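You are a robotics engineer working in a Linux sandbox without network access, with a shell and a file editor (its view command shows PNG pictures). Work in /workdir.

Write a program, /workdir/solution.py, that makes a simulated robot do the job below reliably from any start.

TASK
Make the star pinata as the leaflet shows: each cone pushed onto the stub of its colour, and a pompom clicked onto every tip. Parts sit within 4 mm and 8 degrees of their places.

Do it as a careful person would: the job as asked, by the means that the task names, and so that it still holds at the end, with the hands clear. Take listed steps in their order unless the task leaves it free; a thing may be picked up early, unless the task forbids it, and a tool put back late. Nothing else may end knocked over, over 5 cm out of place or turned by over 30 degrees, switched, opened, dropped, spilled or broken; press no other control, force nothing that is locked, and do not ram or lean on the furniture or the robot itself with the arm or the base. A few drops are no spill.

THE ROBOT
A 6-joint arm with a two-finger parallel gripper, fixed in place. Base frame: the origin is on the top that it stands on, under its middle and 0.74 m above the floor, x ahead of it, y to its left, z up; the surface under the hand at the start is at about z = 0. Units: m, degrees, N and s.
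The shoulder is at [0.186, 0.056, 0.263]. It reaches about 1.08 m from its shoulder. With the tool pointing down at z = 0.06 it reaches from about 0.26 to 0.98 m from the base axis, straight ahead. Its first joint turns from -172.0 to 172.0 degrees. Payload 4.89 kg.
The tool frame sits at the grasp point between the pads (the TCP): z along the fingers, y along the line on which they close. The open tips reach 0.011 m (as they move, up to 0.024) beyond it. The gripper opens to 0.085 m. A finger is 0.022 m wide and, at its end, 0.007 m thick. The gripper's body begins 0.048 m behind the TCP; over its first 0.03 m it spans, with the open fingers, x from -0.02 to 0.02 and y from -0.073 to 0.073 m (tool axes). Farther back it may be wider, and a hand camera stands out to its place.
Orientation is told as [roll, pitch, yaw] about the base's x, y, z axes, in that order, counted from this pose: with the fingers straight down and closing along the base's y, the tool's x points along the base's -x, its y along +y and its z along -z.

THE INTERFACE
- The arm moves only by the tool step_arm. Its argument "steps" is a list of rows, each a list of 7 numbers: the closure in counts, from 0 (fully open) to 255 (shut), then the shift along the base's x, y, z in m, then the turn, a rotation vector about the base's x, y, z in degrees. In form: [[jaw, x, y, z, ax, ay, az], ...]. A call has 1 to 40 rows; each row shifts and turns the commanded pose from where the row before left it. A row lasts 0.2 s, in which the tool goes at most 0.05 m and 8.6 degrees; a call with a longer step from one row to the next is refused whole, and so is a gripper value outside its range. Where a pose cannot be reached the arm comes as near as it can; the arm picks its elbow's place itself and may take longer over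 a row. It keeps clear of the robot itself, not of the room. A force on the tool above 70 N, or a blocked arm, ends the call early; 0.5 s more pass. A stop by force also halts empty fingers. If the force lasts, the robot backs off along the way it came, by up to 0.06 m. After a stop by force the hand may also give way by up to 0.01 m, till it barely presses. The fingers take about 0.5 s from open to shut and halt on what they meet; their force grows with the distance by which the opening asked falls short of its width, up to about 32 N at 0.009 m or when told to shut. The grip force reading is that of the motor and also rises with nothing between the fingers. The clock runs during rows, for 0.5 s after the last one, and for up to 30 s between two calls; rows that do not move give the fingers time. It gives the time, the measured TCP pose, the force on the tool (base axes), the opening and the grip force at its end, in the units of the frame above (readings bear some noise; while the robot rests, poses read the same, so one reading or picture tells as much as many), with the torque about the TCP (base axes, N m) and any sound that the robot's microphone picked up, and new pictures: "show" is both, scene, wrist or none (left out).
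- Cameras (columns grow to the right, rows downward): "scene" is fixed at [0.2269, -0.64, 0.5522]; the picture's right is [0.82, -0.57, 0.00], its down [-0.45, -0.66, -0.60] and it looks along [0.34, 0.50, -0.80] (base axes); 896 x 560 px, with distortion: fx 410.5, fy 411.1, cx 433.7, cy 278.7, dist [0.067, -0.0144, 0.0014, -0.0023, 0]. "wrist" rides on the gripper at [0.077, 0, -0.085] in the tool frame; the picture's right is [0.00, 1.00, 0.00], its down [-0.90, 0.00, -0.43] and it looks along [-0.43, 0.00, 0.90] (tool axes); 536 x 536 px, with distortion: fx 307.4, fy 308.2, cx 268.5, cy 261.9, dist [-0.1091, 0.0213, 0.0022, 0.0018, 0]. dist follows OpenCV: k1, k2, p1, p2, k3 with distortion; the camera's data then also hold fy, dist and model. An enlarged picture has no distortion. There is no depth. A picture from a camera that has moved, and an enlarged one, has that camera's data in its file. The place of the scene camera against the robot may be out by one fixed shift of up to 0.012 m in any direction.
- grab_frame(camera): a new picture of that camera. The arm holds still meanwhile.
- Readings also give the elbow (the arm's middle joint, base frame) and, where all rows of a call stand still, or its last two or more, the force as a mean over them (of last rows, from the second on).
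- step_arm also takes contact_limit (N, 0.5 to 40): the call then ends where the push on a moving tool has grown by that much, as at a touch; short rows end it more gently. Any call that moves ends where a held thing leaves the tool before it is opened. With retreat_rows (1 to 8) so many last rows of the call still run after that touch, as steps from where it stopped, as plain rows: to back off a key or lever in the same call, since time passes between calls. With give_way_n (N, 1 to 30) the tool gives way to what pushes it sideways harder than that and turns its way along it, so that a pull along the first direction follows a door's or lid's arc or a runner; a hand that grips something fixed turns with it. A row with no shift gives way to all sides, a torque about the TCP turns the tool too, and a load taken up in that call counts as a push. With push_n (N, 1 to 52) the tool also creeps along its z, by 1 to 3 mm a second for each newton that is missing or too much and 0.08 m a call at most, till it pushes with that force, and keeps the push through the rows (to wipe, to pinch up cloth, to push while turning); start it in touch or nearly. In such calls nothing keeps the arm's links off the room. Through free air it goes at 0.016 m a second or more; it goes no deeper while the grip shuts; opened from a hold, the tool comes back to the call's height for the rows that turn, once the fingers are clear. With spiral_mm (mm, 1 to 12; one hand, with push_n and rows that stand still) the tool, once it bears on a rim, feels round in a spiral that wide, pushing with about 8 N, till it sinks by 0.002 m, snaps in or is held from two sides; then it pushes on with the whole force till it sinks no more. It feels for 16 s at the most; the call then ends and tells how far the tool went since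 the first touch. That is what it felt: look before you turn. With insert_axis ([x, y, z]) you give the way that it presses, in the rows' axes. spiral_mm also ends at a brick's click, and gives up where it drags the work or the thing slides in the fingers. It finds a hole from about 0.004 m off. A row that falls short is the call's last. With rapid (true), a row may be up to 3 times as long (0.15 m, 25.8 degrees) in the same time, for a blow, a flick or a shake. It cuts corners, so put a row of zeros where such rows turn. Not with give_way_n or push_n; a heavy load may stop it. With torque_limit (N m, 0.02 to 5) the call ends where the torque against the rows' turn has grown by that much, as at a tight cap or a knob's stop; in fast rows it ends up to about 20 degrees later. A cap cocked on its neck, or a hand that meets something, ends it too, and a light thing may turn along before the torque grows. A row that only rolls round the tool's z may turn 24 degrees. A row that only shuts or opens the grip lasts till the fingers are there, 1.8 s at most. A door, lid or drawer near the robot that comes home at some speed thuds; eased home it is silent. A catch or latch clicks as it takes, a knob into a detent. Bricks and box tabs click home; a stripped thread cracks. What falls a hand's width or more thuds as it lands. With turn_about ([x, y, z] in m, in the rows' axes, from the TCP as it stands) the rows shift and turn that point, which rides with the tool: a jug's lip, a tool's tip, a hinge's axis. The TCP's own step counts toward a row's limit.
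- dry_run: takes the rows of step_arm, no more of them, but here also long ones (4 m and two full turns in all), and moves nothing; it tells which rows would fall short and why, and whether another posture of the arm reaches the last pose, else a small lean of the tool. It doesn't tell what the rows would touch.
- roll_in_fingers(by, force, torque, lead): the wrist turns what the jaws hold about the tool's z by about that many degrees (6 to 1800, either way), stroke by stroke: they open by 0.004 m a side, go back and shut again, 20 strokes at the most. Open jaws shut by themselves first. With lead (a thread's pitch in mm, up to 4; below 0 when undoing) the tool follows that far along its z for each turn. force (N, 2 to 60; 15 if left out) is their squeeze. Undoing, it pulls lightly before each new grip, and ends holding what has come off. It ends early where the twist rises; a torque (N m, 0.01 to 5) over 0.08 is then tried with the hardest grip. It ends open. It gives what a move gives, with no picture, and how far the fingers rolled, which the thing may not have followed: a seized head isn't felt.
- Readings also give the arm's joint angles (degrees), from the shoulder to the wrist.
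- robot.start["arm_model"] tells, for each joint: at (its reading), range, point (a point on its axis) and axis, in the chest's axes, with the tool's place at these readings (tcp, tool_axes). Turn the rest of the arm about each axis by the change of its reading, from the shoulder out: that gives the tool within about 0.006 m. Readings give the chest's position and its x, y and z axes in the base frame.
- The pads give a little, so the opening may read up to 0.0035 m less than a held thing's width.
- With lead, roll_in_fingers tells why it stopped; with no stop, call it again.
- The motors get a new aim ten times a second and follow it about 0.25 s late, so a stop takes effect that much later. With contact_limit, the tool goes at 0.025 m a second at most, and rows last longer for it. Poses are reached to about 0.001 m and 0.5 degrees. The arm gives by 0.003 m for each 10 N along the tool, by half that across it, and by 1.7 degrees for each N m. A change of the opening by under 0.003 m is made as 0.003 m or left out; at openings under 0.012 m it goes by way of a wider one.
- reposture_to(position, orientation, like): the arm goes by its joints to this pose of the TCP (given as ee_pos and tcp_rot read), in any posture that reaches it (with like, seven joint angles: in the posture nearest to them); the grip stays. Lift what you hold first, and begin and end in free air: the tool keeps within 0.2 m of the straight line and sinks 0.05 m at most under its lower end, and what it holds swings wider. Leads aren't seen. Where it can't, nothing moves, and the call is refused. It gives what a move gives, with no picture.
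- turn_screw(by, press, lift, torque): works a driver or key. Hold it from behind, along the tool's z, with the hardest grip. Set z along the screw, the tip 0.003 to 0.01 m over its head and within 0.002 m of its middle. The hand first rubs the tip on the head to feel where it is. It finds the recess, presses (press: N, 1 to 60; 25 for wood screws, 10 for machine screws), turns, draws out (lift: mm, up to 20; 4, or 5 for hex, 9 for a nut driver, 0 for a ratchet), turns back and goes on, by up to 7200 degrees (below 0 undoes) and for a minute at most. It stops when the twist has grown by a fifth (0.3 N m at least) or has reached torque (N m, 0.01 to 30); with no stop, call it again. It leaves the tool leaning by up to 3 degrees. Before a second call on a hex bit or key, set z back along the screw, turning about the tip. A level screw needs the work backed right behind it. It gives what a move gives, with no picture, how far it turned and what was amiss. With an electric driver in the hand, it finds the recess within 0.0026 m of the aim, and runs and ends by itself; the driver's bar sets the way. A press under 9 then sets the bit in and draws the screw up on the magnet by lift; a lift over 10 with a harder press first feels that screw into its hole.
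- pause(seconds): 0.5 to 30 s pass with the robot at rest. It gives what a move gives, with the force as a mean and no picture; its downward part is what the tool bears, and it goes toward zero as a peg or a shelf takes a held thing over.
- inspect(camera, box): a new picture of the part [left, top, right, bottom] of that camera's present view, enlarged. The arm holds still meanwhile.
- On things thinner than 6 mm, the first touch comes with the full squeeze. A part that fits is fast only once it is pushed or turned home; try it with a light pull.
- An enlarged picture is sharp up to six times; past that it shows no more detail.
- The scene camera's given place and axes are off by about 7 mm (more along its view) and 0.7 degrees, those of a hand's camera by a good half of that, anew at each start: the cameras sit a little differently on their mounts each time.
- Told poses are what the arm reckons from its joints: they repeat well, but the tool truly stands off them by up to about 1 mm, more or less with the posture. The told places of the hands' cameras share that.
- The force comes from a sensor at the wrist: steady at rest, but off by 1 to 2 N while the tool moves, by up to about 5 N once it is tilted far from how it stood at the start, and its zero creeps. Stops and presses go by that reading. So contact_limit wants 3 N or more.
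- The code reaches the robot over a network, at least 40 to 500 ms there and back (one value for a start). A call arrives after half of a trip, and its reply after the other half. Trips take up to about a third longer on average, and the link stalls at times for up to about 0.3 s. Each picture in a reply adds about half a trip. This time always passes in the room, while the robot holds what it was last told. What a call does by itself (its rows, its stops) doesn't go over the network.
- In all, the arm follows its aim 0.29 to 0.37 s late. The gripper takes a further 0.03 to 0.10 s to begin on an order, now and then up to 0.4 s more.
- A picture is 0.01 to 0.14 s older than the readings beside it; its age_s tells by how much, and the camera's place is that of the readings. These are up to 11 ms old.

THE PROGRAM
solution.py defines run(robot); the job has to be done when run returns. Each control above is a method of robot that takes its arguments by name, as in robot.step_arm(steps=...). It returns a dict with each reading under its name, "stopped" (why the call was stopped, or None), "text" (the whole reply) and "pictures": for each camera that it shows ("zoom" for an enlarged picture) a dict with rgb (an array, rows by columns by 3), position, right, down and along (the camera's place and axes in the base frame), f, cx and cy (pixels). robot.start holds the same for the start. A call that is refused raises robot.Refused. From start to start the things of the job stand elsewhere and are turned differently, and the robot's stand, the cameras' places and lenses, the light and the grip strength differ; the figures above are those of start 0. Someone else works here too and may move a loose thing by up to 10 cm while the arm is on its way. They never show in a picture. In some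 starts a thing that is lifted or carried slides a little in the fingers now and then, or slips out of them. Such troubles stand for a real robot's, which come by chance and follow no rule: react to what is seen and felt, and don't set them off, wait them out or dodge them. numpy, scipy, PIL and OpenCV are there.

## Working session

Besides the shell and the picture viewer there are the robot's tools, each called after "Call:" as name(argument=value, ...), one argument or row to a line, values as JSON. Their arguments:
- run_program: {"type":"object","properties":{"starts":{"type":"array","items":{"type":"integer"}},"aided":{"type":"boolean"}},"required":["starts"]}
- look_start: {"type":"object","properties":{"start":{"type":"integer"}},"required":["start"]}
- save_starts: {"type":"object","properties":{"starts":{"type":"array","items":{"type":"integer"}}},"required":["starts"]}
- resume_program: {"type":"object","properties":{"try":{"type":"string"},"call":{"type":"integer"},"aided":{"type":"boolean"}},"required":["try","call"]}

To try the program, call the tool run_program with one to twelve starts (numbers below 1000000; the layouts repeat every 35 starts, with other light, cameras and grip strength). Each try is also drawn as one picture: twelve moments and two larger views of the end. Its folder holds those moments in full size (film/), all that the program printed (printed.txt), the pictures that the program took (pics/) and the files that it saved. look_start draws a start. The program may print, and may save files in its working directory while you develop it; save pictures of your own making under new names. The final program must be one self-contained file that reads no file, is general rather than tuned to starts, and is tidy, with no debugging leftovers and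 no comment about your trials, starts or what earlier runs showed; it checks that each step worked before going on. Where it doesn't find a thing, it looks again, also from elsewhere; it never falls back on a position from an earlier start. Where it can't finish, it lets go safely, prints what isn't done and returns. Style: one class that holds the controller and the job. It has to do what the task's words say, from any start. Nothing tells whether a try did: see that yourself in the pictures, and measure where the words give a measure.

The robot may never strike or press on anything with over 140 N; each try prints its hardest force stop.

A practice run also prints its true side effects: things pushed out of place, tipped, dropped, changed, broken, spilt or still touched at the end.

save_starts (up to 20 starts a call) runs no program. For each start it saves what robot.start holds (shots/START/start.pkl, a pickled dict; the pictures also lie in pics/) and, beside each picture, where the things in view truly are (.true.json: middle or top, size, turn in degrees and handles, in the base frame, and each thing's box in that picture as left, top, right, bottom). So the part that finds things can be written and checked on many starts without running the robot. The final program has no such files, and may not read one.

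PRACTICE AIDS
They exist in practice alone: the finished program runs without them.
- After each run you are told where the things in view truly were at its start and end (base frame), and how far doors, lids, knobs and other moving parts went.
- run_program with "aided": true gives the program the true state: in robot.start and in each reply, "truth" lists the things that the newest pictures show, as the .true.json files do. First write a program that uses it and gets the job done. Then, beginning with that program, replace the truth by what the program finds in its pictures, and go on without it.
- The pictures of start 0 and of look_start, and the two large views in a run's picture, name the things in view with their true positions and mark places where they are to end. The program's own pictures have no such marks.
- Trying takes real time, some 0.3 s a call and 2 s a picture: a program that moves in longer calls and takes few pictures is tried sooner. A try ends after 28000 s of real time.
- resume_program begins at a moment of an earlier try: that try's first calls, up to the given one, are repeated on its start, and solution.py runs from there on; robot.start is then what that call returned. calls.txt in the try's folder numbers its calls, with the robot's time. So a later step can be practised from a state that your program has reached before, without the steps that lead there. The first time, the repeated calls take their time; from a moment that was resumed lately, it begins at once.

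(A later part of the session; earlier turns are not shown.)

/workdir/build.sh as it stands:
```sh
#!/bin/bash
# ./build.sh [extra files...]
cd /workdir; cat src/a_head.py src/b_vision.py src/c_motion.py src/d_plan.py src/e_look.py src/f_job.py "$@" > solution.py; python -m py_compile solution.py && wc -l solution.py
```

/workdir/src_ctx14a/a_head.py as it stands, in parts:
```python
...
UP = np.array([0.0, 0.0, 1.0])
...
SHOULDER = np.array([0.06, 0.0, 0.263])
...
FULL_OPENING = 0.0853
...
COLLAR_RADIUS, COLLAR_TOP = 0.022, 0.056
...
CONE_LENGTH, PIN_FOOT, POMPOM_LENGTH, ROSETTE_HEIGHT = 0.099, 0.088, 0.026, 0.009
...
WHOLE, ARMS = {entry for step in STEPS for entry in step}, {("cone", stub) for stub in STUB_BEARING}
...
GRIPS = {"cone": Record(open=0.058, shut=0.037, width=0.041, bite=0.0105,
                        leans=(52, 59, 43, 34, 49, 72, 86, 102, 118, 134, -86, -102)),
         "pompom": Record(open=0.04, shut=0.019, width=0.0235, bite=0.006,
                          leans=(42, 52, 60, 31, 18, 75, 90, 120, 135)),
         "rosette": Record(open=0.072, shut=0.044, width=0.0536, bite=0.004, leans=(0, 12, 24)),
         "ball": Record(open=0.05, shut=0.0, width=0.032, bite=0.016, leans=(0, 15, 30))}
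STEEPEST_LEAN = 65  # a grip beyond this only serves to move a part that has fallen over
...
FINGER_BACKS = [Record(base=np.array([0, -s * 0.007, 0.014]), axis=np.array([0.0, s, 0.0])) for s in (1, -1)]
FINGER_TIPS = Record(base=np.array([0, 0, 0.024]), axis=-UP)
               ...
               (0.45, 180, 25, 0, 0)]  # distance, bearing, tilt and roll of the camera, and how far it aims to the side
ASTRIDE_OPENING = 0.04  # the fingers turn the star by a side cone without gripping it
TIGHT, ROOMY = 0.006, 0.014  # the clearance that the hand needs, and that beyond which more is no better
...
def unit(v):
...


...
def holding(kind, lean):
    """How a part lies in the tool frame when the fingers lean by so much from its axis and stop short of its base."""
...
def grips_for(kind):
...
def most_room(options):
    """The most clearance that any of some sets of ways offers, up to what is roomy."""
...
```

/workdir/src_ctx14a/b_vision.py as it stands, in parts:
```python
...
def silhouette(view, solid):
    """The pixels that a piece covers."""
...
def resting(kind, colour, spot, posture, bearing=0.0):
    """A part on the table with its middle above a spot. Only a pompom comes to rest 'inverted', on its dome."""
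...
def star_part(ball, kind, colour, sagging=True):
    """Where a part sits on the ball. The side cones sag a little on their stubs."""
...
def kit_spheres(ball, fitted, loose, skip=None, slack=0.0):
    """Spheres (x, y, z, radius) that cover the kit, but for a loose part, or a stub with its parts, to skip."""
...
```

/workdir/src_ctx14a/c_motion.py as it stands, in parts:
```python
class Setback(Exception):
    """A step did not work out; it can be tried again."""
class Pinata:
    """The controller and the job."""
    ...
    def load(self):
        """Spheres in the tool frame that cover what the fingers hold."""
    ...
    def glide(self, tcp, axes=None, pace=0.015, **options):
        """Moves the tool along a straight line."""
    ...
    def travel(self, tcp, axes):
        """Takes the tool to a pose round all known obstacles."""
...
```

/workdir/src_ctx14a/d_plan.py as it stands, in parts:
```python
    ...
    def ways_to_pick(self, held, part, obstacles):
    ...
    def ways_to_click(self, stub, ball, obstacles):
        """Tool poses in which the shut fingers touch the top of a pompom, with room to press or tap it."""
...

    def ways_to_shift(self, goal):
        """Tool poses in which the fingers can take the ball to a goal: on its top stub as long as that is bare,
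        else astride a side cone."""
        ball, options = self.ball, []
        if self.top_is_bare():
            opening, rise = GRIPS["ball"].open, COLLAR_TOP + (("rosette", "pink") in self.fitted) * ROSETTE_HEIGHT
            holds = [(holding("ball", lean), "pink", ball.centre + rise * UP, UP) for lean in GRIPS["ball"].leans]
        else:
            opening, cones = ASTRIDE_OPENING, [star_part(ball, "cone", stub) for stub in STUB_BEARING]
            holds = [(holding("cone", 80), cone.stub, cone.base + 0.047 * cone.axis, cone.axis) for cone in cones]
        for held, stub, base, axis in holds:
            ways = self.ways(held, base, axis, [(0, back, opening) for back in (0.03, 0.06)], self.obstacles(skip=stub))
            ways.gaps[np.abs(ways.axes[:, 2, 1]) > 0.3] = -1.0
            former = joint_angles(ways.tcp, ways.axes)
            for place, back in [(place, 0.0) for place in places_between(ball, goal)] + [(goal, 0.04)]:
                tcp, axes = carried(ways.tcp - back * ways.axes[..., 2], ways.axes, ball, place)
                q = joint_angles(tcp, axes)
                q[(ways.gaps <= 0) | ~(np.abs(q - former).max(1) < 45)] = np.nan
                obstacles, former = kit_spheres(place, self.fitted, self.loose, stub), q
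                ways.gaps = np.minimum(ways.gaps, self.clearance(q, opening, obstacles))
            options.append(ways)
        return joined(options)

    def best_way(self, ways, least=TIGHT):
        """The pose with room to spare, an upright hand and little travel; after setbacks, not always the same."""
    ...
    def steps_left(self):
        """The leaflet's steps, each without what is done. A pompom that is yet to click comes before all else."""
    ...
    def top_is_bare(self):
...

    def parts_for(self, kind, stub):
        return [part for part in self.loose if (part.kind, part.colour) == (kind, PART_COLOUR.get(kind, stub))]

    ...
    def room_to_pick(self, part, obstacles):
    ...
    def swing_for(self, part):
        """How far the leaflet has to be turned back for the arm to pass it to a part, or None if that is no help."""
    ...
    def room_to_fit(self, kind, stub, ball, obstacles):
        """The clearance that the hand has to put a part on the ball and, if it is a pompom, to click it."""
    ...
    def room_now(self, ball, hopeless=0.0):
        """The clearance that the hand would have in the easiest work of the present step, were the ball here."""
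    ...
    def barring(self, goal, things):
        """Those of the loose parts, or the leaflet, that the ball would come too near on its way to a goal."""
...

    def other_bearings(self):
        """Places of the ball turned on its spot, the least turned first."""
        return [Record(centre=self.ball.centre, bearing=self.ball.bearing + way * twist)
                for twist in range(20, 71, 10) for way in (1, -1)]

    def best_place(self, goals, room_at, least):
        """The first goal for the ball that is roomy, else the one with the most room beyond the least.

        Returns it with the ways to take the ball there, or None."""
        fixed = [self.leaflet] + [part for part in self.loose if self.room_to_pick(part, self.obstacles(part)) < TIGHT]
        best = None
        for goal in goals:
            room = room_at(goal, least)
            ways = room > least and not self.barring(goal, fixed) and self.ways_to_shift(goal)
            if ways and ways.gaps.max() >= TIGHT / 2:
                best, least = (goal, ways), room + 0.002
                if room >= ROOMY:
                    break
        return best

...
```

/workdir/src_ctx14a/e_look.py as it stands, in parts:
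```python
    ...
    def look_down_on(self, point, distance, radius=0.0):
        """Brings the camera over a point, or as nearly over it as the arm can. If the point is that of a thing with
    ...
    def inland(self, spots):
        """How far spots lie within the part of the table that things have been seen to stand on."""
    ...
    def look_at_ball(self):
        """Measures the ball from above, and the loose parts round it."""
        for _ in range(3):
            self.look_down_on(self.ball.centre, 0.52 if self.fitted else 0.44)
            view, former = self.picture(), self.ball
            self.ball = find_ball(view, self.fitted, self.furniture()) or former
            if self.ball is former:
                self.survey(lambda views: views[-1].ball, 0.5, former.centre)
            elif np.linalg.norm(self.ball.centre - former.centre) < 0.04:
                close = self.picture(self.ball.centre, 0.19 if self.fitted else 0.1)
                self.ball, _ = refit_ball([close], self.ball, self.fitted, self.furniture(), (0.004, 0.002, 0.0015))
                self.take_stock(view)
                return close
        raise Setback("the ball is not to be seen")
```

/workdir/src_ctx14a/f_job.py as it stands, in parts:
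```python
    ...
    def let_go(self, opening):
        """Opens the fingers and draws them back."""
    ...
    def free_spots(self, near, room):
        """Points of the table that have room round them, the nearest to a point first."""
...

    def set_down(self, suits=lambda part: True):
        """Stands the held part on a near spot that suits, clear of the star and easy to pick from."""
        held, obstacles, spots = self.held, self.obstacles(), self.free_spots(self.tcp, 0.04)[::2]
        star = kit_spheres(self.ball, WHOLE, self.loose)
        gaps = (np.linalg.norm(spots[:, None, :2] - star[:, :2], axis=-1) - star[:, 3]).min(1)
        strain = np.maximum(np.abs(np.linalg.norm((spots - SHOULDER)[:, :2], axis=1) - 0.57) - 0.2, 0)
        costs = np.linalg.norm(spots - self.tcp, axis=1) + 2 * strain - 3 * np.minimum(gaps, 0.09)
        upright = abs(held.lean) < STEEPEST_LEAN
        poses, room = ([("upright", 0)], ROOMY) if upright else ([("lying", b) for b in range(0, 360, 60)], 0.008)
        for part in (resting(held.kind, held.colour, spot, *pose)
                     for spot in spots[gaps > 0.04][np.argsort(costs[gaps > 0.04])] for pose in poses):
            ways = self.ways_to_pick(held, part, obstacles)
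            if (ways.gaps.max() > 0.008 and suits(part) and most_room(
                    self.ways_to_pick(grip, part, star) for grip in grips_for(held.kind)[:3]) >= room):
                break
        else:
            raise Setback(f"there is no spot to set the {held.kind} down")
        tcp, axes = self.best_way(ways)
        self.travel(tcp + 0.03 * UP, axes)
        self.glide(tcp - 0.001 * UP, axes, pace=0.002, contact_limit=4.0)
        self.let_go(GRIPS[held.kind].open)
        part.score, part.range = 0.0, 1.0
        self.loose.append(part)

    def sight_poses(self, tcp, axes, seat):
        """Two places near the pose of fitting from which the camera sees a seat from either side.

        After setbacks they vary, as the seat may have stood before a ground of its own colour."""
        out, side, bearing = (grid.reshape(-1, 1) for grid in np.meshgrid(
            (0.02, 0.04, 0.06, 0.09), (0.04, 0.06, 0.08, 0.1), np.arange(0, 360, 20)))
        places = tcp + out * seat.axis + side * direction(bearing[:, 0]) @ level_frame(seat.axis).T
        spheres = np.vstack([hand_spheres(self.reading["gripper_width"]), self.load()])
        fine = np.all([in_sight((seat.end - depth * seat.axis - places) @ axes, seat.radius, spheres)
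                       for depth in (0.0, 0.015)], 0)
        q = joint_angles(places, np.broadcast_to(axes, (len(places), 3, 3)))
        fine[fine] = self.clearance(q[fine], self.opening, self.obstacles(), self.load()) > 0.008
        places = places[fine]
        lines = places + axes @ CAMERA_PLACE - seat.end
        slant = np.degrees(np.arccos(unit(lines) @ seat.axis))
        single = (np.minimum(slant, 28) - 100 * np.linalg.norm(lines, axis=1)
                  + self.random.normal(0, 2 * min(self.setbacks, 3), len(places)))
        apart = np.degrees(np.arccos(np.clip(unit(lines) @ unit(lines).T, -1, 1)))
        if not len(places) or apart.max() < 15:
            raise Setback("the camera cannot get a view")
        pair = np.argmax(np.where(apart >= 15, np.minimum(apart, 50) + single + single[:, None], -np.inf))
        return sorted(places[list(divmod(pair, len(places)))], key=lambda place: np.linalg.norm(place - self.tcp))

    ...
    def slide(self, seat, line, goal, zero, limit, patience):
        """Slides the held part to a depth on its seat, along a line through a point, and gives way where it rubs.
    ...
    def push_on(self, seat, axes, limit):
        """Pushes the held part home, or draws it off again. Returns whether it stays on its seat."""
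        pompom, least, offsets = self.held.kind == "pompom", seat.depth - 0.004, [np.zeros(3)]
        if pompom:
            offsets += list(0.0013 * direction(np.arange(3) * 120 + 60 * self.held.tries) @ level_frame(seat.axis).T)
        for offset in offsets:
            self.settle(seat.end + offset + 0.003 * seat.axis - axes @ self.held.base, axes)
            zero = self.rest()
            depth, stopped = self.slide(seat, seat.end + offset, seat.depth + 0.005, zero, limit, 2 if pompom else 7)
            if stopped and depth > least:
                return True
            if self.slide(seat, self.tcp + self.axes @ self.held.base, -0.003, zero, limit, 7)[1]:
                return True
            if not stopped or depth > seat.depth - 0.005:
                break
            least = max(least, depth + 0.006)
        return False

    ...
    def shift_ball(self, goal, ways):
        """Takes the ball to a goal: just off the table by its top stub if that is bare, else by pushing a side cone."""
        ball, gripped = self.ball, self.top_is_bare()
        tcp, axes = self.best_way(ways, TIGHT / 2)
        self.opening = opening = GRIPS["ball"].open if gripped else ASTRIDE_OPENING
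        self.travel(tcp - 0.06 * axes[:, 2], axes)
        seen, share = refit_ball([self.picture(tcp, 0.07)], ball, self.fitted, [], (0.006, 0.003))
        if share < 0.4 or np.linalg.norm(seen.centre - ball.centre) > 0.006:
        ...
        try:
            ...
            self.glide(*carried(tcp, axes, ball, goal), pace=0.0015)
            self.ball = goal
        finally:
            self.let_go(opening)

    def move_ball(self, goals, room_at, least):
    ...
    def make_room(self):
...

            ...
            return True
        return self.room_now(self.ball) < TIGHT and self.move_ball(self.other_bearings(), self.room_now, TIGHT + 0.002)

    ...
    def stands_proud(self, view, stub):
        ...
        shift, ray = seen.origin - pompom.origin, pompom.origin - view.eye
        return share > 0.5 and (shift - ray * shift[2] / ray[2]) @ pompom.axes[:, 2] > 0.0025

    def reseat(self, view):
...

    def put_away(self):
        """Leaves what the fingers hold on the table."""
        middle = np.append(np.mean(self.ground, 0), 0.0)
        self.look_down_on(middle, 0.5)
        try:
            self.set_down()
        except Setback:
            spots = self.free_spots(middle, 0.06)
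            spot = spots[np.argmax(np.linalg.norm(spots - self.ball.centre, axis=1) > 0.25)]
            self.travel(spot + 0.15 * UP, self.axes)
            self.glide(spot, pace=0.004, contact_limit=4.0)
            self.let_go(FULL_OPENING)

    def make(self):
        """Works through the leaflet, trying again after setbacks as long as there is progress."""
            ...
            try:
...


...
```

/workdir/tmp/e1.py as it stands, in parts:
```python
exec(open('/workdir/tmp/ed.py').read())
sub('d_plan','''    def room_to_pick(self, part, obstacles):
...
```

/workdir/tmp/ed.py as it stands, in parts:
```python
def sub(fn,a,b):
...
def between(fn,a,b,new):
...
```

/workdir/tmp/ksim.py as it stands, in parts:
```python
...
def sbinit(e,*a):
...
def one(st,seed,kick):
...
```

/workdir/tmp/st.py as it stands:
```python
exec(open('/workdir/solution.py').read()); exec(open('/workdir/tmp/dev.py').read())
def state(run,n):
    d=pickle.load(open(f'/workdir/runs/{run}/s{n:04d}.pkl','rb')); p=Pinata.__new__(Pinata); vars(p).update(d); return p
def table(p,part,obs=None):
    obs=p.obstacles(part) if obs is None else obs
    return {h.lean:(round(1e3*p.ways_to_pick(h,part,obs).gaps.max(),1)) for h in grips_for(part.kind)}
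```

```bash
cd /workdir && cat tmp/ksim.py && sed -n '/^def kit_spheres/,/^def stub_end/p' src/b_vision.py && sed -n '/^def star_part/,/^def stub_piece/p' src/b_vision.py && cat tmp/r0a.txt tmp/r0b.txt | cut -c1-200
```

```text
# kinematic simulation with faked vision: finds planning dead ends
import sys,time,pickle,traceback
exec(open('/workdir/tmp/fake.py').read())
LF=pickle.load(open('/workdir/tmp/leaflets2.pkl','rb'))
class Bot:
    class Refused(Exception): pass
    def __init__(b,st):
        b.start=pickle.load(open(f'/workdir/shots/{st}/start.pkl','rb')); b.tcp=np.array(b.start['ee_pos'],float)
        b.axes=Rotation.from_euler('xyz',b.start['tcp_rot'],degrees=True).as_matrix()@TOOL_DOWN; b.t=0; b.w=.0853; b.grip=None; b.calls=0; b.bad=0
        b.q=np.delete(np.array(b.start['joint angles'],float),2)
    def reading(b):
        q=joint_angles(b.tcp,b.axes)
        if np.isnan(q).any(): b.bad+=1; b.sim.ev('NAN POSE',[f.name for f in traceback.extract_stack()[-7:-2]])
        else: b.q=q
        held=b.grip and b.w<GRIPS[b.grip].width
        return {'time':b.t,'ee_pos':b.tcp.copy(),'tcp_rot':Rotation.from_matrix(b.axes@TOOL_DOWN).as_euler('xyz',degrees=True),'gripper_width':GRIPS[b.grip].width if held else b.w,'grip_force':8. if held else 0.,'joint angles':np.insert(b.q,2,0),'wrist_force':[0,0,0],'stopped':None,'text':''}
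    def step_arm(b,steps,**k):
        b.calls+=1
        for r in steps:
            b.w=FULL_OPENING*(1-r[0]/255); b.tcp=b.tcp+r[1:4]; b.axes=Rotation.from_rotvec(r[4:],degrees=True).as_matrix()@b.axes; b.t+=.2
        b.t+=.5; return b.reading()
    def pause(b,seconds): b.t+=seconds; return b.reading()
import os; DROP=float(os.environ.get('DROP',0))
def examine(view,part,others):
    t=getattr(part,'true',part); return Record(**{k:getattr(t,k) for k in 'kind colour base axis spot posture bearing'.split()})
def refit(views,part,*a): return part,1.
def refit_ball(views,ball,*a): return ball,1.
class Sim(Pinata):
    def __init__(s,st,seed,kick=0.):
        b=Bot(st); super().__init__(b); b.sim=s; s.st=st; s.events=[]; s.rng=np.random.default_rng(100*seed+st); s.kick=kick; s.slow=0
        t=L[st][0]; s.ball=ball_at([*t['centre'][:2],t['yaw']]); s.leaflet=Record(**LF[st]); s.calibrated=True
        s.loose=[resting(q['name'].split()[1],{'gold':'yellow'}.get(q['name'].split()[0],q['name'].split()[0]),q['centre'],'upright') for q in L[st][1:]]
        corners = s.leaflet.foot + [(-0.2, 0, 0), (0.2, 0, 0), (0, 0.15, 0)] @ turn("z", s.leaflet.bearing).T
        s.ground = [point[:2] for point in (*corners, *(s.ball.centre + 0.053 * direction(range(0, 360, 30))))]
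        for part in s.loose: s.ground += [part.spot + step[:2] for step in 0.02 * direction(range(0, 360, 90))]
        for k,c in s.missing():
            for _ in range(999):
                p=s.rng.choice(s.free_spots(s.ball.centre,.04))
                if np.linalg.norm((p-s.ball.centre)[:2])>.13 and min(np.linalg.norm(p[:2]-q.spot) for q in s.loose)>.08: break
            s.loose.append(resting(k,c,p,'upright'))
        for p in s.loose: p.score,p.range,p.time=.9,.6,0
    def ev(s,*a): s.events.append((len(s.fitted),)+a)
    def picture(s,*a): s.robot.t+=1; return Record()
    def take_stock(s,v):
        for p in s.loose:
            if np.linalg.norm(p.spot-s.tcp[:2])<.25: p.range,p.time=.4,s.reading['time']
    def survey(s,*a): return []
    def look_at_ball(s):
        if s.rng.random()<s.kick: s.disturb()
        s.look_down_on(s.ball.centre,0.52 if s.fitted else 0.44)
    def disturb(s):
        for _ in range(50):
            g=Record(centre=s.ball.centre+s.rng.uniform(.03,.1)*direction(s.rng.uniform(0,360)),bearing=s.ball.bearing+s.rng.uniform(-15,15))
            if not s.barring(g,[s.leaflet]+s.loose) and s.inland([g.centre])[0]>.03: s.ev('kick',*(1e3*(g.centre-s.ball.centre)[:2]).astype(int).tolist()); s.ball=g; return
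    def check_star(s,v): pass
    def stands_proud(s,v,stub): return False
    def measure_held(s): pass
    def pick(s,part,held,stub=None):
        s.robot.grip=part.kind; s.ev('pick',part.kind,held.lean); super().pick(part,held,stub)
    def swing_leaflet(s,l,t):
        s.ev('SWING',t); g=swung_back(l,s.swung,t); s.robot.grip=None; super().swing_leaflet(l,t); s.leaflet=g
    def measure_seat(s,stub,tcp,axes):
        seat=seat_of(s.ball,s.held.kind,stub)
        for place in s.sight_poses(tcp,axes,seat): s.travel(place,axes)
        if s.rng.random()<DROP: s.drop()
        return seat
    def drop(s):
        h=s.held; s.held=None; s.robot.grip=None
        for _ in range(200):
            spot=s.tcp[:2]+s.rng.normal(0,.07,2); p=resting(h.kind,h.colour,spot,'upright' if h.kind=='rosette' else 'inverted' if h.kind=='pompom' and s.rng.random()<.25 else 'lying',s.rng.uniform(0,360))
            S=part_spheres(p.kind,p.base,p.axis); O=kit_spheres(s.ball,set(),s.loose)
            if s.inland([spot])[0]>0 and (leaflet_distance(s.leaflet,S[:,:3])-S[:,3]).min()>0 and (np.linalg.norm(S[:,None,:3]-O[:,:3],axis=-1)-O[:,3]-S[:,3:]).min()>-.003: break
        p.score,p.range,p.time=.9,.6,0; p.true=Record(**vars(p)); s.ev('drop',h.kind,p.posture[:3],round(1e3*np.linalg.norm(spot-s.ball.centre[:2])))
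        if h.kind=='pompom': vars(p).update(vars(resting(p.kind,p.colour,p.spot,'upright')))
        s.loose.append(p); raise Setback('not clicked')
    def push_on(s,seat,axes,limit):
        s.settle(seat.end-seat.depth*seat.axis-axes@s.held.base,axes); return True
    def set_down(s,*a): s.ev('DOWN',s.held.kind,s.held.stub); super().set_down(*a)
    def press_top(s): super().press_top(); s.sounds='snap'
    def tap(s,stub):
        super().tap(stub); ax=stub_end(s.ball,stub)[1]*(1,1,0)
        g=Record(centre=s.ball.centre-s.rng.uniform(.005,.02)*ax,bearing=s.ball.bearing+s.rng.normal(0,1.5)); s.ball=g
        if s.rng.random()<.8: s.sounds='snap'
    def shift_ball(s,g,w):
        s.robot.grip='ball' if s.top_is_bare() else None; s.ev('SHIFT' if s.top_is_bare() else 'TURN',round(1e3*np.linalg.norm(g.centre-s.ball.centre)),round(g.bearing-s.ball.bearing)); super().shift_ball(g,w)
    def make_room(s):
        t=time.process_time()
        try: return super().make_room()
        finally: s.slow=max(s.slow,time.process_time()-t)
_sb=Setback.__init__; CUR=[None]
def sbinit(e,*a):
    _sb(e,*a)
    if 'not clicked' not in a[0] and 'otherwise' not in a[0]: CUR[0].ev('SB',a[0],[f.name for f in traceback.extract_stack()[-4:-1]])
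Setback.__init__=sbinit
def one(st,seed,kick):
    s=Sim(st,seed,kick); CUR[0]=s; t=time.process_time()
    try: s.make()
    except Exception: traceback.print_exc()
    ev=[e for e in s.events if e[1]!='pick']
    print(st,seed,'OK ' if not s.steps_left() else 'FAIL','cpu %.0f slow %.0f t %.0f'%(time.process_time()-t,s.slow,s.robot.t),list(dict.fromkeys(map(str,ev)))[:11] if not s.steps_left() else s.events[-30:],len(ev),flush=True); return s
if __name__=='__main__':
    kick=float(sys.argv[1]); seed=int(sys.argv[2])
    for st in map(int,sys.argv[3:]): one(st,seed,kick)
def kit_spheres(ball, fitted, loose, skip=None, slack=0.0):
    """Spheres (x, y, z, radius) that cover the kit, but for a loose part, or a stub with its parts, to skip."""
    found = [[(0.0, 0.0, -1.0, 0.0)]] + [part_spheres(part.kind, part.base, part.axis) - (0, 0, 0, slack)
                                         for part in loose if part is not skip]
    if ball is not None:
        foot = ball.centre + 0.04 * direction(np.arange(0, 360, 30)) - (BALL_HEIGHT - 0.006) * UP
        found += [[(*ball.centre, 0.058), (*(ball.centre - 0.07 * UP), 0.036)], np.column_stack([foot, [0.016] * 12])]
        for stub in STUBS:
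            if stub != skip and ("cone", stub) not in fitted:
                end, axis = stub_end(ball, stub)
                found.append([(*(end - 0.011 * axis), 0.019)])
        for part in (star_part(ball, kind, stub) for kind, stub in fitted if stub != skip):
            found.append(part_spheres(part.kind, part.base, part.axis))
    return np.vstack(found)


def overhung(part, obstacles):
    """Whether a loose part would meet something above it when it is lifted."""
    spheres = part_spheres(part.kind, part.base, part.axis)[:, None]
    gaps = [(np.linalg.norm(spheres[..., :3] + rise * UP - obstacles[:, :3], axis=-1)
             - spheres[..., 3] - obstacles[:, 3]).min() for rise in (0.0, 0.01, 0.02, 0.03)]
    return min(gaps) < min(TIGHT, gaps[0] - 0.002)


def stub_end(ball, stub):
def star_part(ball, kind, colour, sagging=True):
    """Where a part sits on the ball. The side cones sag a little on their stubs."""
    if colour == "pink":
        axis = UP
        base = (COLLAR_TOP + (kind != "rosette") * ROSETTE_HEIGHT) * UP
    else:
        axis = direction(ball.bearing + STUB_BEARING[colour], STUB_RISE - sagging * CONE_SAG)
        base = (COLLAR_TOP + sagging * 0.0015) * direction(ball.bearing + STUB_BEARING[colour], STUB_RISE)
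    return Record(kind=kind, colour=PART_COLOUR.get(kind, colour), stub=colour,
                  base=ball.centre + base + (kind == "pompom") * PIN_FOOT * axis, axis=axis)


def stub_piece(ball, colour, ringed):
0 FAIL risk 0.032 ball [-0.15 -0.14] [-0.17 -0.19] carries 16 rows 629 t 704 [('SHIFT', 45), ('SB', 'no pompom can be reached'), ('SB', 'no pompom can be reached'), ('SB', 'no pompom can be reached'),
2 OK risk 0.075 ball [-0.01 -0.28] [-0.02 -0.28] carries 17 rows 623 t 627 [('SHIFT', 0), ('TURN', 0)]
4 OK risk 0.062 ball [ 0.1  -0.23] [ 0.03 -0.27] carries 20 rows 653 t 705 [('SHIFT', 57)]
6 OK risk 0.031 ball [-0.11 -0.16] [-0.14 -0.22] carries 18 rows 629 t 696 [('SHIFT', 63), ('TURN', 0)]
8 OK risk 0.055 ball [ 0.09 -0.28] [ 0.09 -0.27] carries 16 rows 571 t 585 [('TURN', 0)]
10 OK risk 0.049 ball [ 0.13 -0.18] [-0.02 -0.24] carries 23 rows 709 t 827 [('SHIFT', 72), ('SHIFT', 156), ('TURN', 0)]
12 OK risk 0.095 ball [-0.   -0.38] [ 0.   -0.31] carries 16 rows 657 t 626 [('SHIFT', 57)]
14 OK risk 0.030 ball [ 0.04 -0.22] [ 0.03 -0.22] carries 19 rows 763 t 696 [('SHIFT', 0), ('SB', 'there is no spot to set the pompom down'), ('SB', 'there is no room for the hand'), ('SB', 'there is 
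16 OK risk 0.090 ball [-0.06 -0.3 ] [-0.04 -0.29] carries 15 rows 594 t 557 [('SHIFT', 0)]
18 OK risk 0.126 ball [-0.02 -0.33] [-0.   -0.32] carries 15 rows 638 t 571 []
20 OK risk 0.044 ball [-0.   -0.17] [-0.02 -0.22] carries 18 rows 623 t 650 [('SHIFT', 63)]
22 OK risk 0.102 ball [ 0.03 -0.32] [ 0.03 -0.33] carries 18 rows 673 t 644 [('SHIFT', 0)]
24 OK risk 0.074 ball [-0.03 -0.34] [-0.03 -0.3 ] carries 19 rows 654 t 694 [('SHIFT', 28)]
26 OK risk 0.086 ball [ 0.08 -0.32] [ 0.08 -0.31] carries 15 rows 645 t 584 [('SHIFT', 0)]
28 OK risk 0.027 ball [ 0.04 -0.19] [ 0.05 -0.21] carries 16 rows 608 t 640 [('SHIFT', 20)]
30 OK risk 0.049 ball [-0.09 -0.26] [-0.04 -0.26] carries 19 rows 697 t 707 [('SHIFT', 57), ('SB', 'there is no spot to set the cone down'), ('SHIFT', 40)]
32 OK risk 0.129 ball [-0.13 -0.31] [-0.13 -0.33] carries 16 rows 618 t 584 [('SHIFT', 20)]
34 OK risk 0.086 ball [-0.01 -0.33] [-0.03 -0.34] carries 16 rows 648 t 622 [('SHIFT', 20), ('TURN', 0)]
{'lift': 0.0008, 'cone': 0.0187, 'all': 0.0691, 'down': 0.0019, 'pompom': 0.0483, 'carry': 0.037, 'sight': 0.0173, 'fit': 0.0116, 'rosette': 0.0021, 'carries': 17.3333, 'rows': 646.2222, 'rowrisk': 42
1 OK risk 0.122 ball [ 0.14 -0.38] [ 0.16 -0.37] carries 15 rows 602 t 582 [('SHIFT', 28)]
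3 OK risk 0.140 ball [-0.1  -0.34] [-0.08 -0.33] carries 16 rows 584 t 562 []
5 OK risk 0.031 ball [ 0.05 -0.25] [ 0.03 -0.27] carries 18 rows 650 t 639 []
7 OK risk 0.045 ball [ 0.11 -0.26] [-0.01 -0.26] carries 26 rows 834 t 917 [('SHIFT', 122), ('SB', 'there is no spot to set the cone down'), ('SHIFT', 128)]
9 OK risk 0.029 ball [ 0.07 -0.24] [ 0.08 -0.22] carries 16 rows 625 t 583 []
11 OK risk 0.054 ball [-0.04 -0.21] [ 0.02 -0.25] carries 16 rows 652 t 597 [('SHIFT', 72)]
13 OK risk 0.028 ball [ 0.06 -0.2 ] [ 0.08 -0.23] carries 17 rows 646 t 642 [('SHIFT', 20)]
15 OK risk 0.055 ball [ 0.15 -0.23] [ 0.16 -0.28] carries 16 rows 589 t 592 [('SHIFT', 60)]
17 OK risk 0.063 ball [-0.08 -0.14] [-0.04 -0.24] carries 16 rows 588 t 583 [('SHIFT', 117)]
19 OK risk 0.043 ball [ 0.01 -0.25] [ 0.02 -0.25] carries 18 rows 668 t 642 [('SHIFT', 0)]
21 OK risk 0.132 ball [-0.19 -0.37] [-0.22 -0.35] carries 15 rows 634 t 567 []
23 OK risk 0.069 ball [-0.04 -0.38] [-0.1  -0.32] carries 19 rows 684 t 680 [('SHIFT', 85)]
25 OK risk 0.007 ball [ 0.18 -0.17] [ 0.17 -0.18] carries 15 rows 616 t 581 [('SHIFT', 20), ('SHIFT', 0)]
27 OK risk 0.054 ball [ 0.07 -0.27] [ 0.11 -0.27] carries 15 rows 624 t 572 [('SHIFT', 40)]
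29 OK risk 0.069 ball [-0.05 -0.25] [-0.08 -0.25] carries 18 rows 668 t 670 [('SHIFT', 40), ('TURN', 0)]
31 OK risk 0.032 ball [-0.07 -0.15] [-0.11 -0.23] carries 17 rows 630 t 611 [('SHIFT', 82)]
33 OK risk 0.019 ball [ 0.03 -0.12] [-0.01 -0.21] carries 19 rows 572 t 673 [('SHIFT', 100)]
{'lift': 0.0008, 'cone': 0.0175, 'all': 0.0584, 'carry': 0.0305, 'sight': 0.016, 'fit': 0.0105, 'rosette': 0.0016, 'pompom': 0.0392, 'carries': 17.1765, 'rows': 639.1765, 'rowrisk': 37.511, 'down': 0.
```

```bash
cd /workdir && cat > tmp/e14a.py <<'EOF'
exec(open('/workdir/tmp/ed.py').read())
# B
sub('f_job','''        pompom, least, offsets = self.held.kind == "pompom", seat.depth - 0.004, [np.zeros(3)]
        if pompom:
''','''        pompom, least, offsets = self.held.kind == "pompom", seat.depth - 0.004, [np.zeros(3)]
        goal = seat.depth + (0.005 if pompom else 0.012)  # the part may have slid back in the fingers
        if pompom:
''')
sub('f_job','self.slide(seat, seat.end + offset, seat.depth + 0.005, zero, limit, 2 if pompom else 7)','self.slide(seat, seat.end + offset, goal, zero, limit, 2 if pompom else 7)')
between('f_job','    def set_down(self','    def sight_poses','''    def resting_place(self, held, suits):
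        """The held part as it would rest on a near spot that suits, clear of the star and easy to pick from.

        Returns it with the ways to put it there, or None."""
        obstacles, spots = self.obstacles(), self.free_spots(self.tcp, 0.04)[::2]
        star = kit_spheres(self.ball, WHOLE, self.loose)
        gaps = (np.linalg.norm(spots[:, None, :2] - star[:, :2], axis=-1) - star[:, 3]).min(1)
        strain = np.maximum(np.abs(np.linalg.norm((spots - SHOULDER)[:, :2], axis=1) - 0.57) - 0.2, 0)
        costs = np.linalg.norm(spots - self.tcp, axis=1) + 2 * strain - 3 * np.minimum(gaps, 0.09)
        upright = abs(held.lean) < STEEPEST_LEAN
        poses, room = ([("upright", 0)], ROOMY) if upright else ([("lying", b) for b in range(0, 360, 60)], 0.008)
        for part in (resting(held.kind, self.held.colour, spot, *pose)
                     for spot in spots[gaps > 0.04][np.argsort(costs[gaps > 0.04])] for pose in poses):
            ways = self.ways_to_pick(held, part, obstacles)
            if (ways.gaps.max() > 0.008 and suits(part) and most_room(
                    self.ways_to_pick(grip, part, star) for grip in grips_for(held.kind)[:3]) >= room):
                return part, ways
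        return None

    def set_down(self, suits=lambda part: True):
        """Puts the held part on the table. If it has slid in the fingers, their tips may touch down before it."""
        held = self.held
        place = self.resting_place(held, suits) or self.resting_place(holding(held.kind, held.lean), suits)
        if not place:
            raise Setback(f"there is no spot to set the {held.kind} down")
        part, ways = place
        tcp, axes = self.best_way(ways)
        self.travel(tcp + 0.03 * UP, axes)
        self.glide(tcp - 0.001 * UP, axes, pace=0.002, contact_limit=4.0)
        self.let_go(GRIPS[held.kind].open)
        part.score, part.range = 0.0, 1.0
        self.loose.append(part)

''')
between('f_job','    def put_away(self','    def make(self','''    def put_away(self):
        """Leaves what the fingers hold on the table, if need be wherever they can come straight down."""
        with suppress(Setback):
            return self.set_down()
        for spot in self.free_spots(np.append(np.mean(self.ground, 0), 0.0), 0.06)[::5]:
            ways = self.ways(FINGER_TIPS, spot, UP, [(out, 0, FULL_OPENING) for out in (0.0, 0.1)], self.obstacles())
            if self.held and ways.gaps.max() >= ROOMY:
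                tcp, axes = self.best_way(ways)
                with suppress(Setback):
                    self.travel(tcp + 0.1 * UP, axes)
                    self.glide(tcp, pace=0.004, contact_limit=4.0)
                    self.let_go(FULL_OPENING)

''')
# C
between('d_plan','    def ways_to_shift(self','        for held, stub, base, axis in holds:','''    def holds_for(self, goal):
        """The opening and the holds with which the fingers can take the ball to a goal.

        They grip its top stub as long as that is bare. After that they turn the star astride a side cone, or they
        are shut and shove it by a tip. A hold is something in the tool frame, a stub, and a place and axis there."""
        ball, shift = self.ball, goal.centre - self.ball.centre
        if self.top_is_bare():
            foot = ball.centre + (COLLAR_TOP + (("rosette", "pink") in self.fitted) * ROSETTE_HEIGHT) * UP
            return GRIPS["ball"].open, [(grip, "pink", foot, UP) for grip in grips_for("ball")]
        if not shift.any():
            return ASTRIDE_OPENING, [(holding("cone", 80), cone.stub, cone.base + 0.047 * cone.axis, cone.axis)
                                     for cone in self.side_cones()]
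        cone = min(self.side_cones(), key=lambda cone: cone.axis @ shift)
        length = PIN_FOOT + POMPOM_LENGTH if ("pompom", cone.stub) in self.fitted else CONE_LENGTH
        return 0.0, [(back, cone.stub, cone.base + (length + TIGHT) * cone.axis, cone.axis) for back in FINGER_BACKS]

    def ways_to_shift(self, goal):
        """Tool poses in which the fingers can take the ball to a goal."""
        ball, options, (opening, holds) = self.ball, [], self.holds_for(goal)
''')
sub('d_plan','''    def parts_for(self''','''    def side_cones(self):
        return [star_part(self.ball, *entry) for entry in sorted(ARMS & self.fitted)]

    def parts_for(self''')
between('d_plan','    def other_bearings(self','    def best_place','''    def near_places(self):
        """Places of the ball turned on its spot, the least turned first, and then shoved along a side cone."""
        ball = self.ball
        shoved = [ball.centre - far * unit(cone.axis * (1, 1, 0))
                  for far in (0.03, 0.06, 0.09) for cone in self.side_cones()]
        return ([Record(centre=ball.centre, bearing=ball.bearing + way * twist)
                 for twist in range(20, 71, 10) for way in (1, -1)]
                + [Record(centre=centre, bearing=ball.bearing) for centre in shoved if self.inland([centre])[0] > 0.045])

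''')
s=open('/workdir/src/f_job.py').read().replace('other_bearings','near_places'); open('/workdir/src/f_job.py','w').write(s)
sub('f_job','self.opening = opening = GRIPS["ball"].open if gripped else ASTRIDE_OPENING','self.opening = opening = self.holds_for(goal)[0]')
sub('f_job','''            self.ball = goal
        finally:''','''            self.ball = goal
            if not gripped:
                self.glide(self.aim[0] - TIGHT * unit(goal.centre - ball.centre))
        finally:''')
sub('a_head','ASTRIDE_OPENING = 0.04  #','ASTRIDE_OPENING = 0.04  #')
# E
sub('e_look','''        for _ in range(3):
            self.look_down_on(self.ball.centre, 0.52 if self.fitted else 0.44)
''','''        for _ in range(3):
            self.look_down_on(self.ball.centre, 0.62 if not self.steps_left() else 0.52 if self.fitted else 0.44)
''')
sub('f_job','''        return share > 0.5 and (shift - ray * shift[2] / ray[2]) @ pompom.axes[:, 2] > 0.0025
''','''        return (share > 0.5 and not view.blind[silhouette(view, seen) > 0].any()
                and (shift - ray * shift[2] / ray[2]) @ pompom.axes[:, 2] > 0.0025)
''')
EOF
python tmp/e14a.py && ./build.sh && python tmp/lint.py; cat tmp/fake.py | head -20; ls runs/068_start150 | grep '^s' | tr '\n' ' '; ls runs/068_start141 | grep '^s' | tr '\n' ' '
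```

```text
2086 solution.py
unused top ['run']
attrs never read []
unused methods []
unused methods ['__init__']
no doc ['__init__']
long funcs []
long lines [(1348, 121)]
exec(open('tmp/dev.py').read())
exec(''.join(open(f'src/{n}.py').read() for n in('a_head','b_vision','c_motion','d_plan','e_look','f_job')))
def fake(st,LF):
    s=Pinata(Record(start=pickle.load(open(f'shots/{st}/start.pkl','rb')))); t=L[st][0]; s.ball=ball_at([*t['centre'][:2],t['yaw']]); s.leaflet=LF and Record(**LF[st])
    s.loose=[resting(q['name'].split()[1],{'gold':'yellow'}.get(q['name'].split()[0],q['name'].split()[0]),q['centre'],'upright') for q in L[st][1:]]; return s
s0000.pkl s0072.pkl s0096.pkl s0121.pkl s0143.pkl s0168.pkl s0187.pkl s0208.pkl s0258.pkl s0315.pkl s0366.pkl s0425.pkl s0482.pkl s0547.pkl s0606.pkl s0662.pkl s0710.pkl s0747.pkl s0794.pkl s0806.pkl s0856.pkl s0868.pkl s0922.pkl s0934.pkl s0984.pkl s0993.pkl s1045.pkl s1056.pkl s1108.pkl s1116.pkl s1124.pkl s1132.pkl solution.py s0000.pkl s0078.pkl s0130.pkl s0188.pkl s0248.pkl s0301.pkl s0358.pkl s0408.pkl s0465.pkl s0522.pkl s0576.pkl s0619.pkl s0673.pkl s0685.pkl s0736.pkl s0748.pkl s0798.pkl s0810.pkl s0865.pkl s0877.pkl s0932.pkl s0944.pkl s0998.pkl s1009.pkl solution.py 
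```

```bash
cd /workdir && (OMP_NUM_THREADS=1 timeout 500 python tmp/ksim.py 0 0 0 > tmp/k1.txt 2>&1 &) ; sleep 3; OMP_NUM_THREADS=1 timeout 500 python tmp/ksim.py 0 0 14 7 30 > tmp/k2.txt 2>&1; cat tmp/k1.txt tmp/k2.txt | cut -c1-1500
```

```text
Not finished, as no pompom can be reached. Not done: pompom on blue.
0 0 FAIL cpu 55 slow 15 t 704 [(0, 'pick', 'cone', 52), (0, 'DOWN', 'cone', None), (0, 'pick', 'pompom', 31), (0, 'DOWN', 'pompom', None), (0, 'pick', 'cone', 52), (1, 'pick', 'cone', 52), (2, 'pick', 'cone', 52), (3, 'pick', 'cone', 52), (4, 'pick', 'cone', 52), (5, 'pick', 'cone', 52), (6, 'pick', 'rosette', 0), (7, 'pick', 'cone', 52), (8, 'pick', 'pompom', 42), (9, 'pick', 'pompom', 42), (10, 'pick', 'pompom', 52), (11, 'pick', 'pompom', 52), (12, 'pick', 'pompom', 42), (13, 'pick', 'pompom', 31), (14, 'SB', 'no pompom can be reached', ['make', 'advance', 'fetch']), (14, 'SB', 'no pompom can be reached', ['make', 'advance', 'fetch']), (14, 'SB', 'no pompom can be reached', ['make', 'advance', 'fetch']), (14, 'SB', 'no pompom can be reached', ['make', 'advance', 'fetch']), (14, 'SB', 'no pompom can be reached', ['make', 'advance', 'fetch']), (14, 'SB', 'no pompom can be reached', ['make', 'advance', 'fetch']), (14, 'SB', 'no pompom can be reached', ['make', 'advance', 'fetch']), (14, 'SB', 'no pompom can be reached', ['make', 'advance', 'fetch']), (14, 'SB', 'no pompom can be reached', ['make', 'advance', 'fetch']), (14, 'SB', 'no pompom can be reached', ['make', 'advance', 'fetch']), (14, 'SB', 'no pompom can be reached', ['make', 'advance', 'fetch']), (14, 'SB', 'no pompom can be reached', ['make', 'advance', 'fetch'])] 15
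14 0 OK  cpu 24 slow 1 t 696 ["(0, 'SHIFT', 0, -10)", "(0, 'DOWN', 'cone', None)", "(0, 'DOWN', 'rosette', None)", "(13, 'DOWN', 'pompom', 'orange')", "(13, 'SB', 'there is no spot to set the pompom down', ['fetch', 'set_down', 'set_down'])", "(13, 'SB', 'there is no room for the hand', ['advance', 'fit', 'best_way'])", "(14, 'DOWN', 'pompom', 'blue')"] 10
7 0 OK  cpu 117 slow 50 t 917 ["(0, 'SHIFT', 122, 0)", "(0, 'DOWN', 'cone', None)", "(0, 'SB', 'there is no spot to set the cone down', ['relocate', 'set_down', 'set_down'])", "(0, 'DOWN', 'pompom', None)", "(0, 'SHIFT', 128, -10)", "(0, 'DOWN', 'rosette', None)", "(2, 'DOWN', 'cone', None)", "(13, 'DOWN', 'pompom', 'orange')", "(14, 'DOWN', 'pompom', 'blue')"] 15
30 0 OK  cpu 72 slow 7 t 707 ["(0, 'SHIFT', 57, 0)", "(0, 'DOWN', 'cone', None)", "(0, 'SB', 'there is no spot to set the cone down', ['relocate', 'set_down', 'set_down'])", "(0, 'DOWN', 'pompom', None)", "(0, 'DOWN', 'rosette', None)", "(0, 'SHIFT', 40, 10)"] 8
```

```bash
cd /workdir && cat > tmp/kdump.py <<'EOF'
# usage: kdump kick seed layout  -> tmp/kstate.pkl at first setback containing word
import sys
exec(open('/workdir/tmp/ksim.py').read().split("if __name__=='__main__'")[0])
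word=sys.argv[4] if len(sys.argv)>4 else 'reached'
class Stop(BaseException): pass
def sbinit2(e,*a):
    sbinit(e,*a)
    if word in a[0]:
        s=CUR[0]; pickle.dump({k:v for k,v in vars(s).items() if k not in('robot',)},open('/workdir/tmp/kstate.pkl','wb')); raise Stop
Setback.__init__=sbinit2
try: one(int(sys.argv[3]),int(sys.argv[2]),float(sys.argv[1]))
except Stop: print('dumped')
EOF
OMP_NUM_THREADS=1 python tmp/kdump.py 0 0 0
cat > tmp/q1.py <<'EOF'
exec(open('/workdir/tmp/st.py').read())
import pickle
p=Pinata.__new__(Pinata); vars(p).update(pickle.load(open('/workdir/tmp/kstate.pkl','rb')))
print(p.ball,p.leaflet,[(q.kind,q.spot) for q in p.loose],p.steps_left())
part=p.loose[0]; print(table(p,part)); print('no kit',table(p,part,kit_spheres(None,set(),[])))
print('fit',p.room_to_fit('pompom','blue',p.ball,p.obstacles('blue')),'click',p.ways_to_click('blue',p.ball,p.obstacles('blue')).gaps.max())
for g in p.near_places():
    r=p.room_now(g,-1); print(((g.centre-p.ball.centre)[:2]*1e3).round(),round(g.bearing-p.ball.bearing),round(r*1e3,1),'pick',round(1e3*p.room_to_pick(part,kit_spheres(g,p.fitted,[])),1),len(p.barring(g,[p.leaflet])),round(1e3*p.ways_to_shift(g).gaps.max(),1))
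EOF
python tmp/q1.py
```

```text
dumped
namespace(centre=array([ 0.5609, -0.278 ,  0.098 ]), bearing=-143.02185204948267) namespace(foot=array([ 0.5231, -0.0253,  0.    ]), bearing=np.float64(49.19471998554434), share=0.07317073170731707, score=np.float32(35.31371)) [('rosette', array([ 0.569, -0.532])), ('pompom', array([ 0.934, -0.463]))] [[('pompom', 'blue')]]
{0: np.float64(38.6), 12: np.float64(43.1), 24: np.float64(52.1)}
no kit {0: np.float64(53.1), 12: np.float64(54.6), 24: np.float64(52.6)}
fit 0.014 click 0.05061157017674216
[0. 0.] 20 -8.9 pick 14.0 0 43.1
[0. 0.] -20 -8.9 pick 14.0 0 43.1
[0. 0.] 30 -8.9 pick 14.0 0 43.1
[0. 0.] -30 -8.9 pick 14.0 0 43.1
[0. 0.] 40 -8.9 pick 14.0 0 43.1
[0. 0.] -40 -8.9 pick 14.0 0 43.1
[0. 0.] 50 -8.9 pick 14.0 0 43.1
[0. 0.] -50 -8.9 pick 14.0 0 43.1
[0. 0.] 60 -8.9 pick 14.0 0 43.1
[0. 0.] -60 -8.9 pick 14.0 0 43.1
[0. 0.] 70 -8.9 pick 14.0 0 43.1
[0. 0.] -70 -8.9 pick 14.0 0 43.1
[-28.  12.] 0 -8.9 pick 14.0 0 63.3
[  4. -30.] 0 -8.9 pick 14.0 0 81.3
[-24. -18.] 0 -8.9 pick 14.0 0 77.1
[ 28. -12.] 0 -8.9 pick 14.0 0 59.8
[24. 18.] 0 -8.9 pick 14.0 0 81.3
[-4. 30.] 0 -8.9 pick 14.0 0 81.2
[-55.  23.] 0 -8.2 pick 14.0 0 63.3
[  7. -60.] 0 -11.7 pick 14.0 0 81.3
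[-48. -36.] 0 -13.1 pick 14.0 0 77.1
[ 55. -23.] 0 -8.9 pick 14.0 0 59.8
[48. 36.] 0 -8.9 pick 14.0 0 81.3
[-7. 60.] 0 -8.2 pick 14.0 0 81.2
[-83.  35.] 0 -8.2 pick 14.0 0 63.3
[ 11. -89.] 0 -16.6 pick 3.9 0 81.3
[-72. -54.] 0 -8.9 pick 14.0 0 77.1
[ 83. -35.] 0 -1000.0 pick 14.0 0 59.8
[72. 54.] 0 -1000.0 pick 14.0 0 81.3
[-11.  89.] 0 -8.2 pick 14.0 0 81.2
```

```bash
cd /workdir && sed -i 's/part=p.loose\[0\]/part=p.loose[1]/' tmp/q1.py && cat >> tmp/q1.py <<'EOF'
print([(q['name'],np.round(q['centre'][:2],3)) for q in L[0][1:]], L[0][0]['centre'])
print('swing',p.swing_for(part),p.swung)
p.leaflet=Record(foot=np.array([5.,5,0]),bearing=0); print('no leaflet',table(p,part))
EOF
python tmp/q1.py | grep -v "^\[.*pick"
```

```text
namespace(centre=array([ 0.5609, -0.278 ,  0.098 ]), bearing=-143.02185204948267) namespace(foot=array([ 0.5231, -0.0253,  0.    ]), bearing=np.float64(49.19471998554434), share=0.07317073170731707, score=np.float32(35.31371)) [('rosette', array([ 0.569, -0.532])), ('pompom', array([ 0.934, -0.463]))] [[('pompom', 'blue')]]
{42: np.float64(-14.9), 52: np.float64(-23.6), 60: np.float64(-32.4), 31: np.float64(-8.9), 18: np.float64(-34.0), 75: np.float64(-75.2), 90: np.float64(-1000.0), 120: np.float64(-1000.0), 135: np.float64(-1000.0)}
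no kit {42: np.float64(-8.2), 52: np.float64(-17.0), 60: np.float64(-29.3), 31: np.float64(-8.9), 18: np.float64(-34.0), 75: np.float64(-75.2), 90: np.float64(-1000.0), 120: np.float64(-1000.0), 135: np.float64(-1000.0)}
fit 0.014 click 0.05061157017674216
[('red cone', array([ 0.776, -0.393])), ('yellow cone', array([ 0.365, -0.447])), ('blue cone', array([ 0.57 , -0.399])), ('orange cone', array([ 0.456, -0.373])), ('green cone', array([ 0.825, -0.214])), ('purple cone', array([ 0.245, -0.533])), ('pink cone', array([ 0.729, -0.214])), ('gold rosette', array([ 0.569, -0.532])), ('white pompom', array([ 0.141, -0.428])), ('white pompom', array([ 0.384, -0.379])), ('white pompom', array([ 0.498, -0.433])), ('white pompom', array([ 0.901, -0.326])), ('white pompom', array([ 0.852, -0.499])), ('white pompom', array([ 0.934, -0.463])), ('white pompom', array([ 0.951, -0.326]))] [0.53, -0.23, 0.092]
swing None 0.0
no leaflet {42: np.float64(42.9), 52: np.float64(27.8), 60: np.float64(10.6), 31: np.float64(53.1), 18: np.float64(26.2), 75: np.float64(-62.9), 90: np.float64(-1000.0), 120: np.float64(-1000.0), 135: np.float64(-1000.0)}
```

```bash
cd /workdir && for s in 0 35 70 105 140; do for d in runs/*_start$s; do [ -f $d/log.txt ] && { echo $d; grep -E "leaflet|swing" $d/log.txt | cut -c1-150 | head -8; }; done; done 2>/dev/null | tail -40; python - <<'EOF'
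import pickle
for f in ('leaflets2','leaflets3'):
    LF=pickle.load(open(f'/workdir/tmp/{f}.pkl','rb')); print(f,[ (k,LF[k] and (LF[k]['foot'][:2].round(3).tolist(),round(float(LF[k]['bearing'])),round(LF[k].get('share',-1),2),LF[k].get('swung'))) for k in range(35) if k in LF or isinstance(LF,list)])
EOF
```

```text
runs/024_start0
[165] find_room -> ('leaflet', array([ 0.557, -0.081]), -1, 14, [('pompom', 'white')])
runs/053_start70
[12]   leaflet [1, 2, 3] [559.0, -79.8] -0.5 share 0.49 d 0.299
[37]   leaflet [4, 5, 6, 7, 8] [561.0, -85.3] 0.5 share 0.61 d 0.296
[37]   leaflet [4, 5, 6, 7, 8] [561.0, -85.3] 0.5 share 0.61 d 0.296
[46]   leaflet [9, 10] [568.2, -78.3] 0.5 share 0.70 d 0.305
[46] find_room -> ('leaflet', array([ 0.568, -0.078]), 0, 15, [])
leaflets2 [(0, ([0.523, -0.025], 49, 0.07, None)), (1, ([0.131, -0.597], 86, 0.74, None)), (2, None), (3, ([0.421, -0.31], 150, 0.13, None)), (4, ([0.103, -0.542], 86, 0.47, None)), (5, ([0.467, -0.026], -3, 0.61, None)), (6, ([0.582, -0.089], 353, 0.57, None)), (7, ([0.568, -0.138], 353, 0.66, None)), (8, ([0.461, 0.005], 0, 0.63, None)), (9, ([0.464, -0.03], -1, 0.65, None)), (10, ([0.637, -0.072], 1, 0.65, None)), (11, ([0.117, -0.566], 90, 0.55, None)), (12, ([0.566, -0.111], -1, 0.63, None)), (13, ([0.489, -0.108], 0, 0.62, None)), (14, ([0.134, -0.598], 86, 0.51, None)), (15, ([0.136, -0.544], 87, 0.57, None)), (16, ([0.471, -0.039], 1, 0.57, None)), (17, ([0.373, 0.26], 43, 0.65, None)), (18, ([0.415, -0.287], 136, 0.62, None)), (19, ([0.572, -0.112], -4, 0.72, None)), (20, ([0.632, -0.089], 0, 0.64, None)), (21, ([0.617, -0.008], 2, 0.55, None)), (22, ([-0.06, 0.594], 90, 0.59, None)), (23, ([0.633, -0.12], 0, 0.65, None)), (24, ([0.113, -0.491], 86, 0.65, None)), (25, ([0.553, -0.386], 132, 0.55, None)), (26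, ([0.467, -0.108], -5, 0.72, None)), (27, ([0.195, -0.577], 85, 0.56, None)), (28, ([0.518, -0.101], 3, 0.68, None)), (29, ([0.08, -0.461], 89, 0.67, None)), (30, ([0.536, -0.109], -1, 0.64, None)), (31, ([0.539, -0.128], 356, 0.64, None)), (32, ([0.486, -0.053], -4, 0.65, None)), (33, ([0.473, -0.149], 1, 0.48, None)), (34, ([0.565, -0.055], 6, 0.78, None))]
leaflets3 [(0, ([0.568, -0.078], 0, 0.7, 0.0)), (1, ([0.127, -0.603], 86, 0.63, 0.0)), (2, ([0.388, 0.271], 47, 0.67, np.float64(1.4))), (3, ([0.429, -0.29], 137, 0.64, 0.0)), (4, ([0.095, -0.541], 86, 0.59, 0.0)), (5, ([0.445, -0.028], -3, 0.8, 0.0)), (6, ([0.572, -0.081], 354, 0.66, 0.0)), (7, ([0.573, -0.135], 353, 0.62, 0.0)), (8, ([0.47, 0.012], 0, 0.65, np.float64(1.4))), (9, ([0.476, -0.024], 1, 0.65, np.float64(7.0))), (10, ([0.635, -0.065], 1, 0.65, 0.0)), (11, ([0.116, -0.568], 90, 0.57, 0.0)), (12, ([0.571, -0.119], -1, 0.61, 0.0)), (13, ([0.5, -0.113], 0, 0.65, np.float64(2.8))), (14, ([0.126, -0.576], 87, 0.61, 0.0)), (15, ([0.129, -0.543], 86, 0.64, 0.0)), (16, ([0.487, -0.037], 2, 0.7, 0.0)), (17, ([0.375, 0.267], 43, 0.63, np.float64(2.8))), (18, ([0.419, -0.296], 136, 0.63, 0.0)), (19, ([0.566, -0.101], 356, 0.65, 0.0)), (20, ([0.646, -0.091], 0, 0.58, 0.0)), (21, ([0.623, 0.005], 2, 0.58, 0.0)), (22, ([-0.059, 0.588], 90, 0.65, 0.0)), (23, ([0.622, -0.124], 1, 0.54, 0.0)), (24, ([0.105, -0.493], 86, 0.57, 0.0)), (25, ([0.566, -0.393], 132, 0.7, 0.0)), (26, ([0.484, -0.098], 352, 0.64, np.float64(4.199999999999999))), (29, ([0.068, -0.468], 89, 0.67, 0.0)), (30, ([0.53, -0.102], -1, 0.62, 0.0)), (31, ([0.529, -0.123], 356, 0.74, 0.0)), (32, ([0.48, -0.046], 356, 0.63, 0.0)), (34, ([0.569, -0.057], 6, 0.65, 0.0))]
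```

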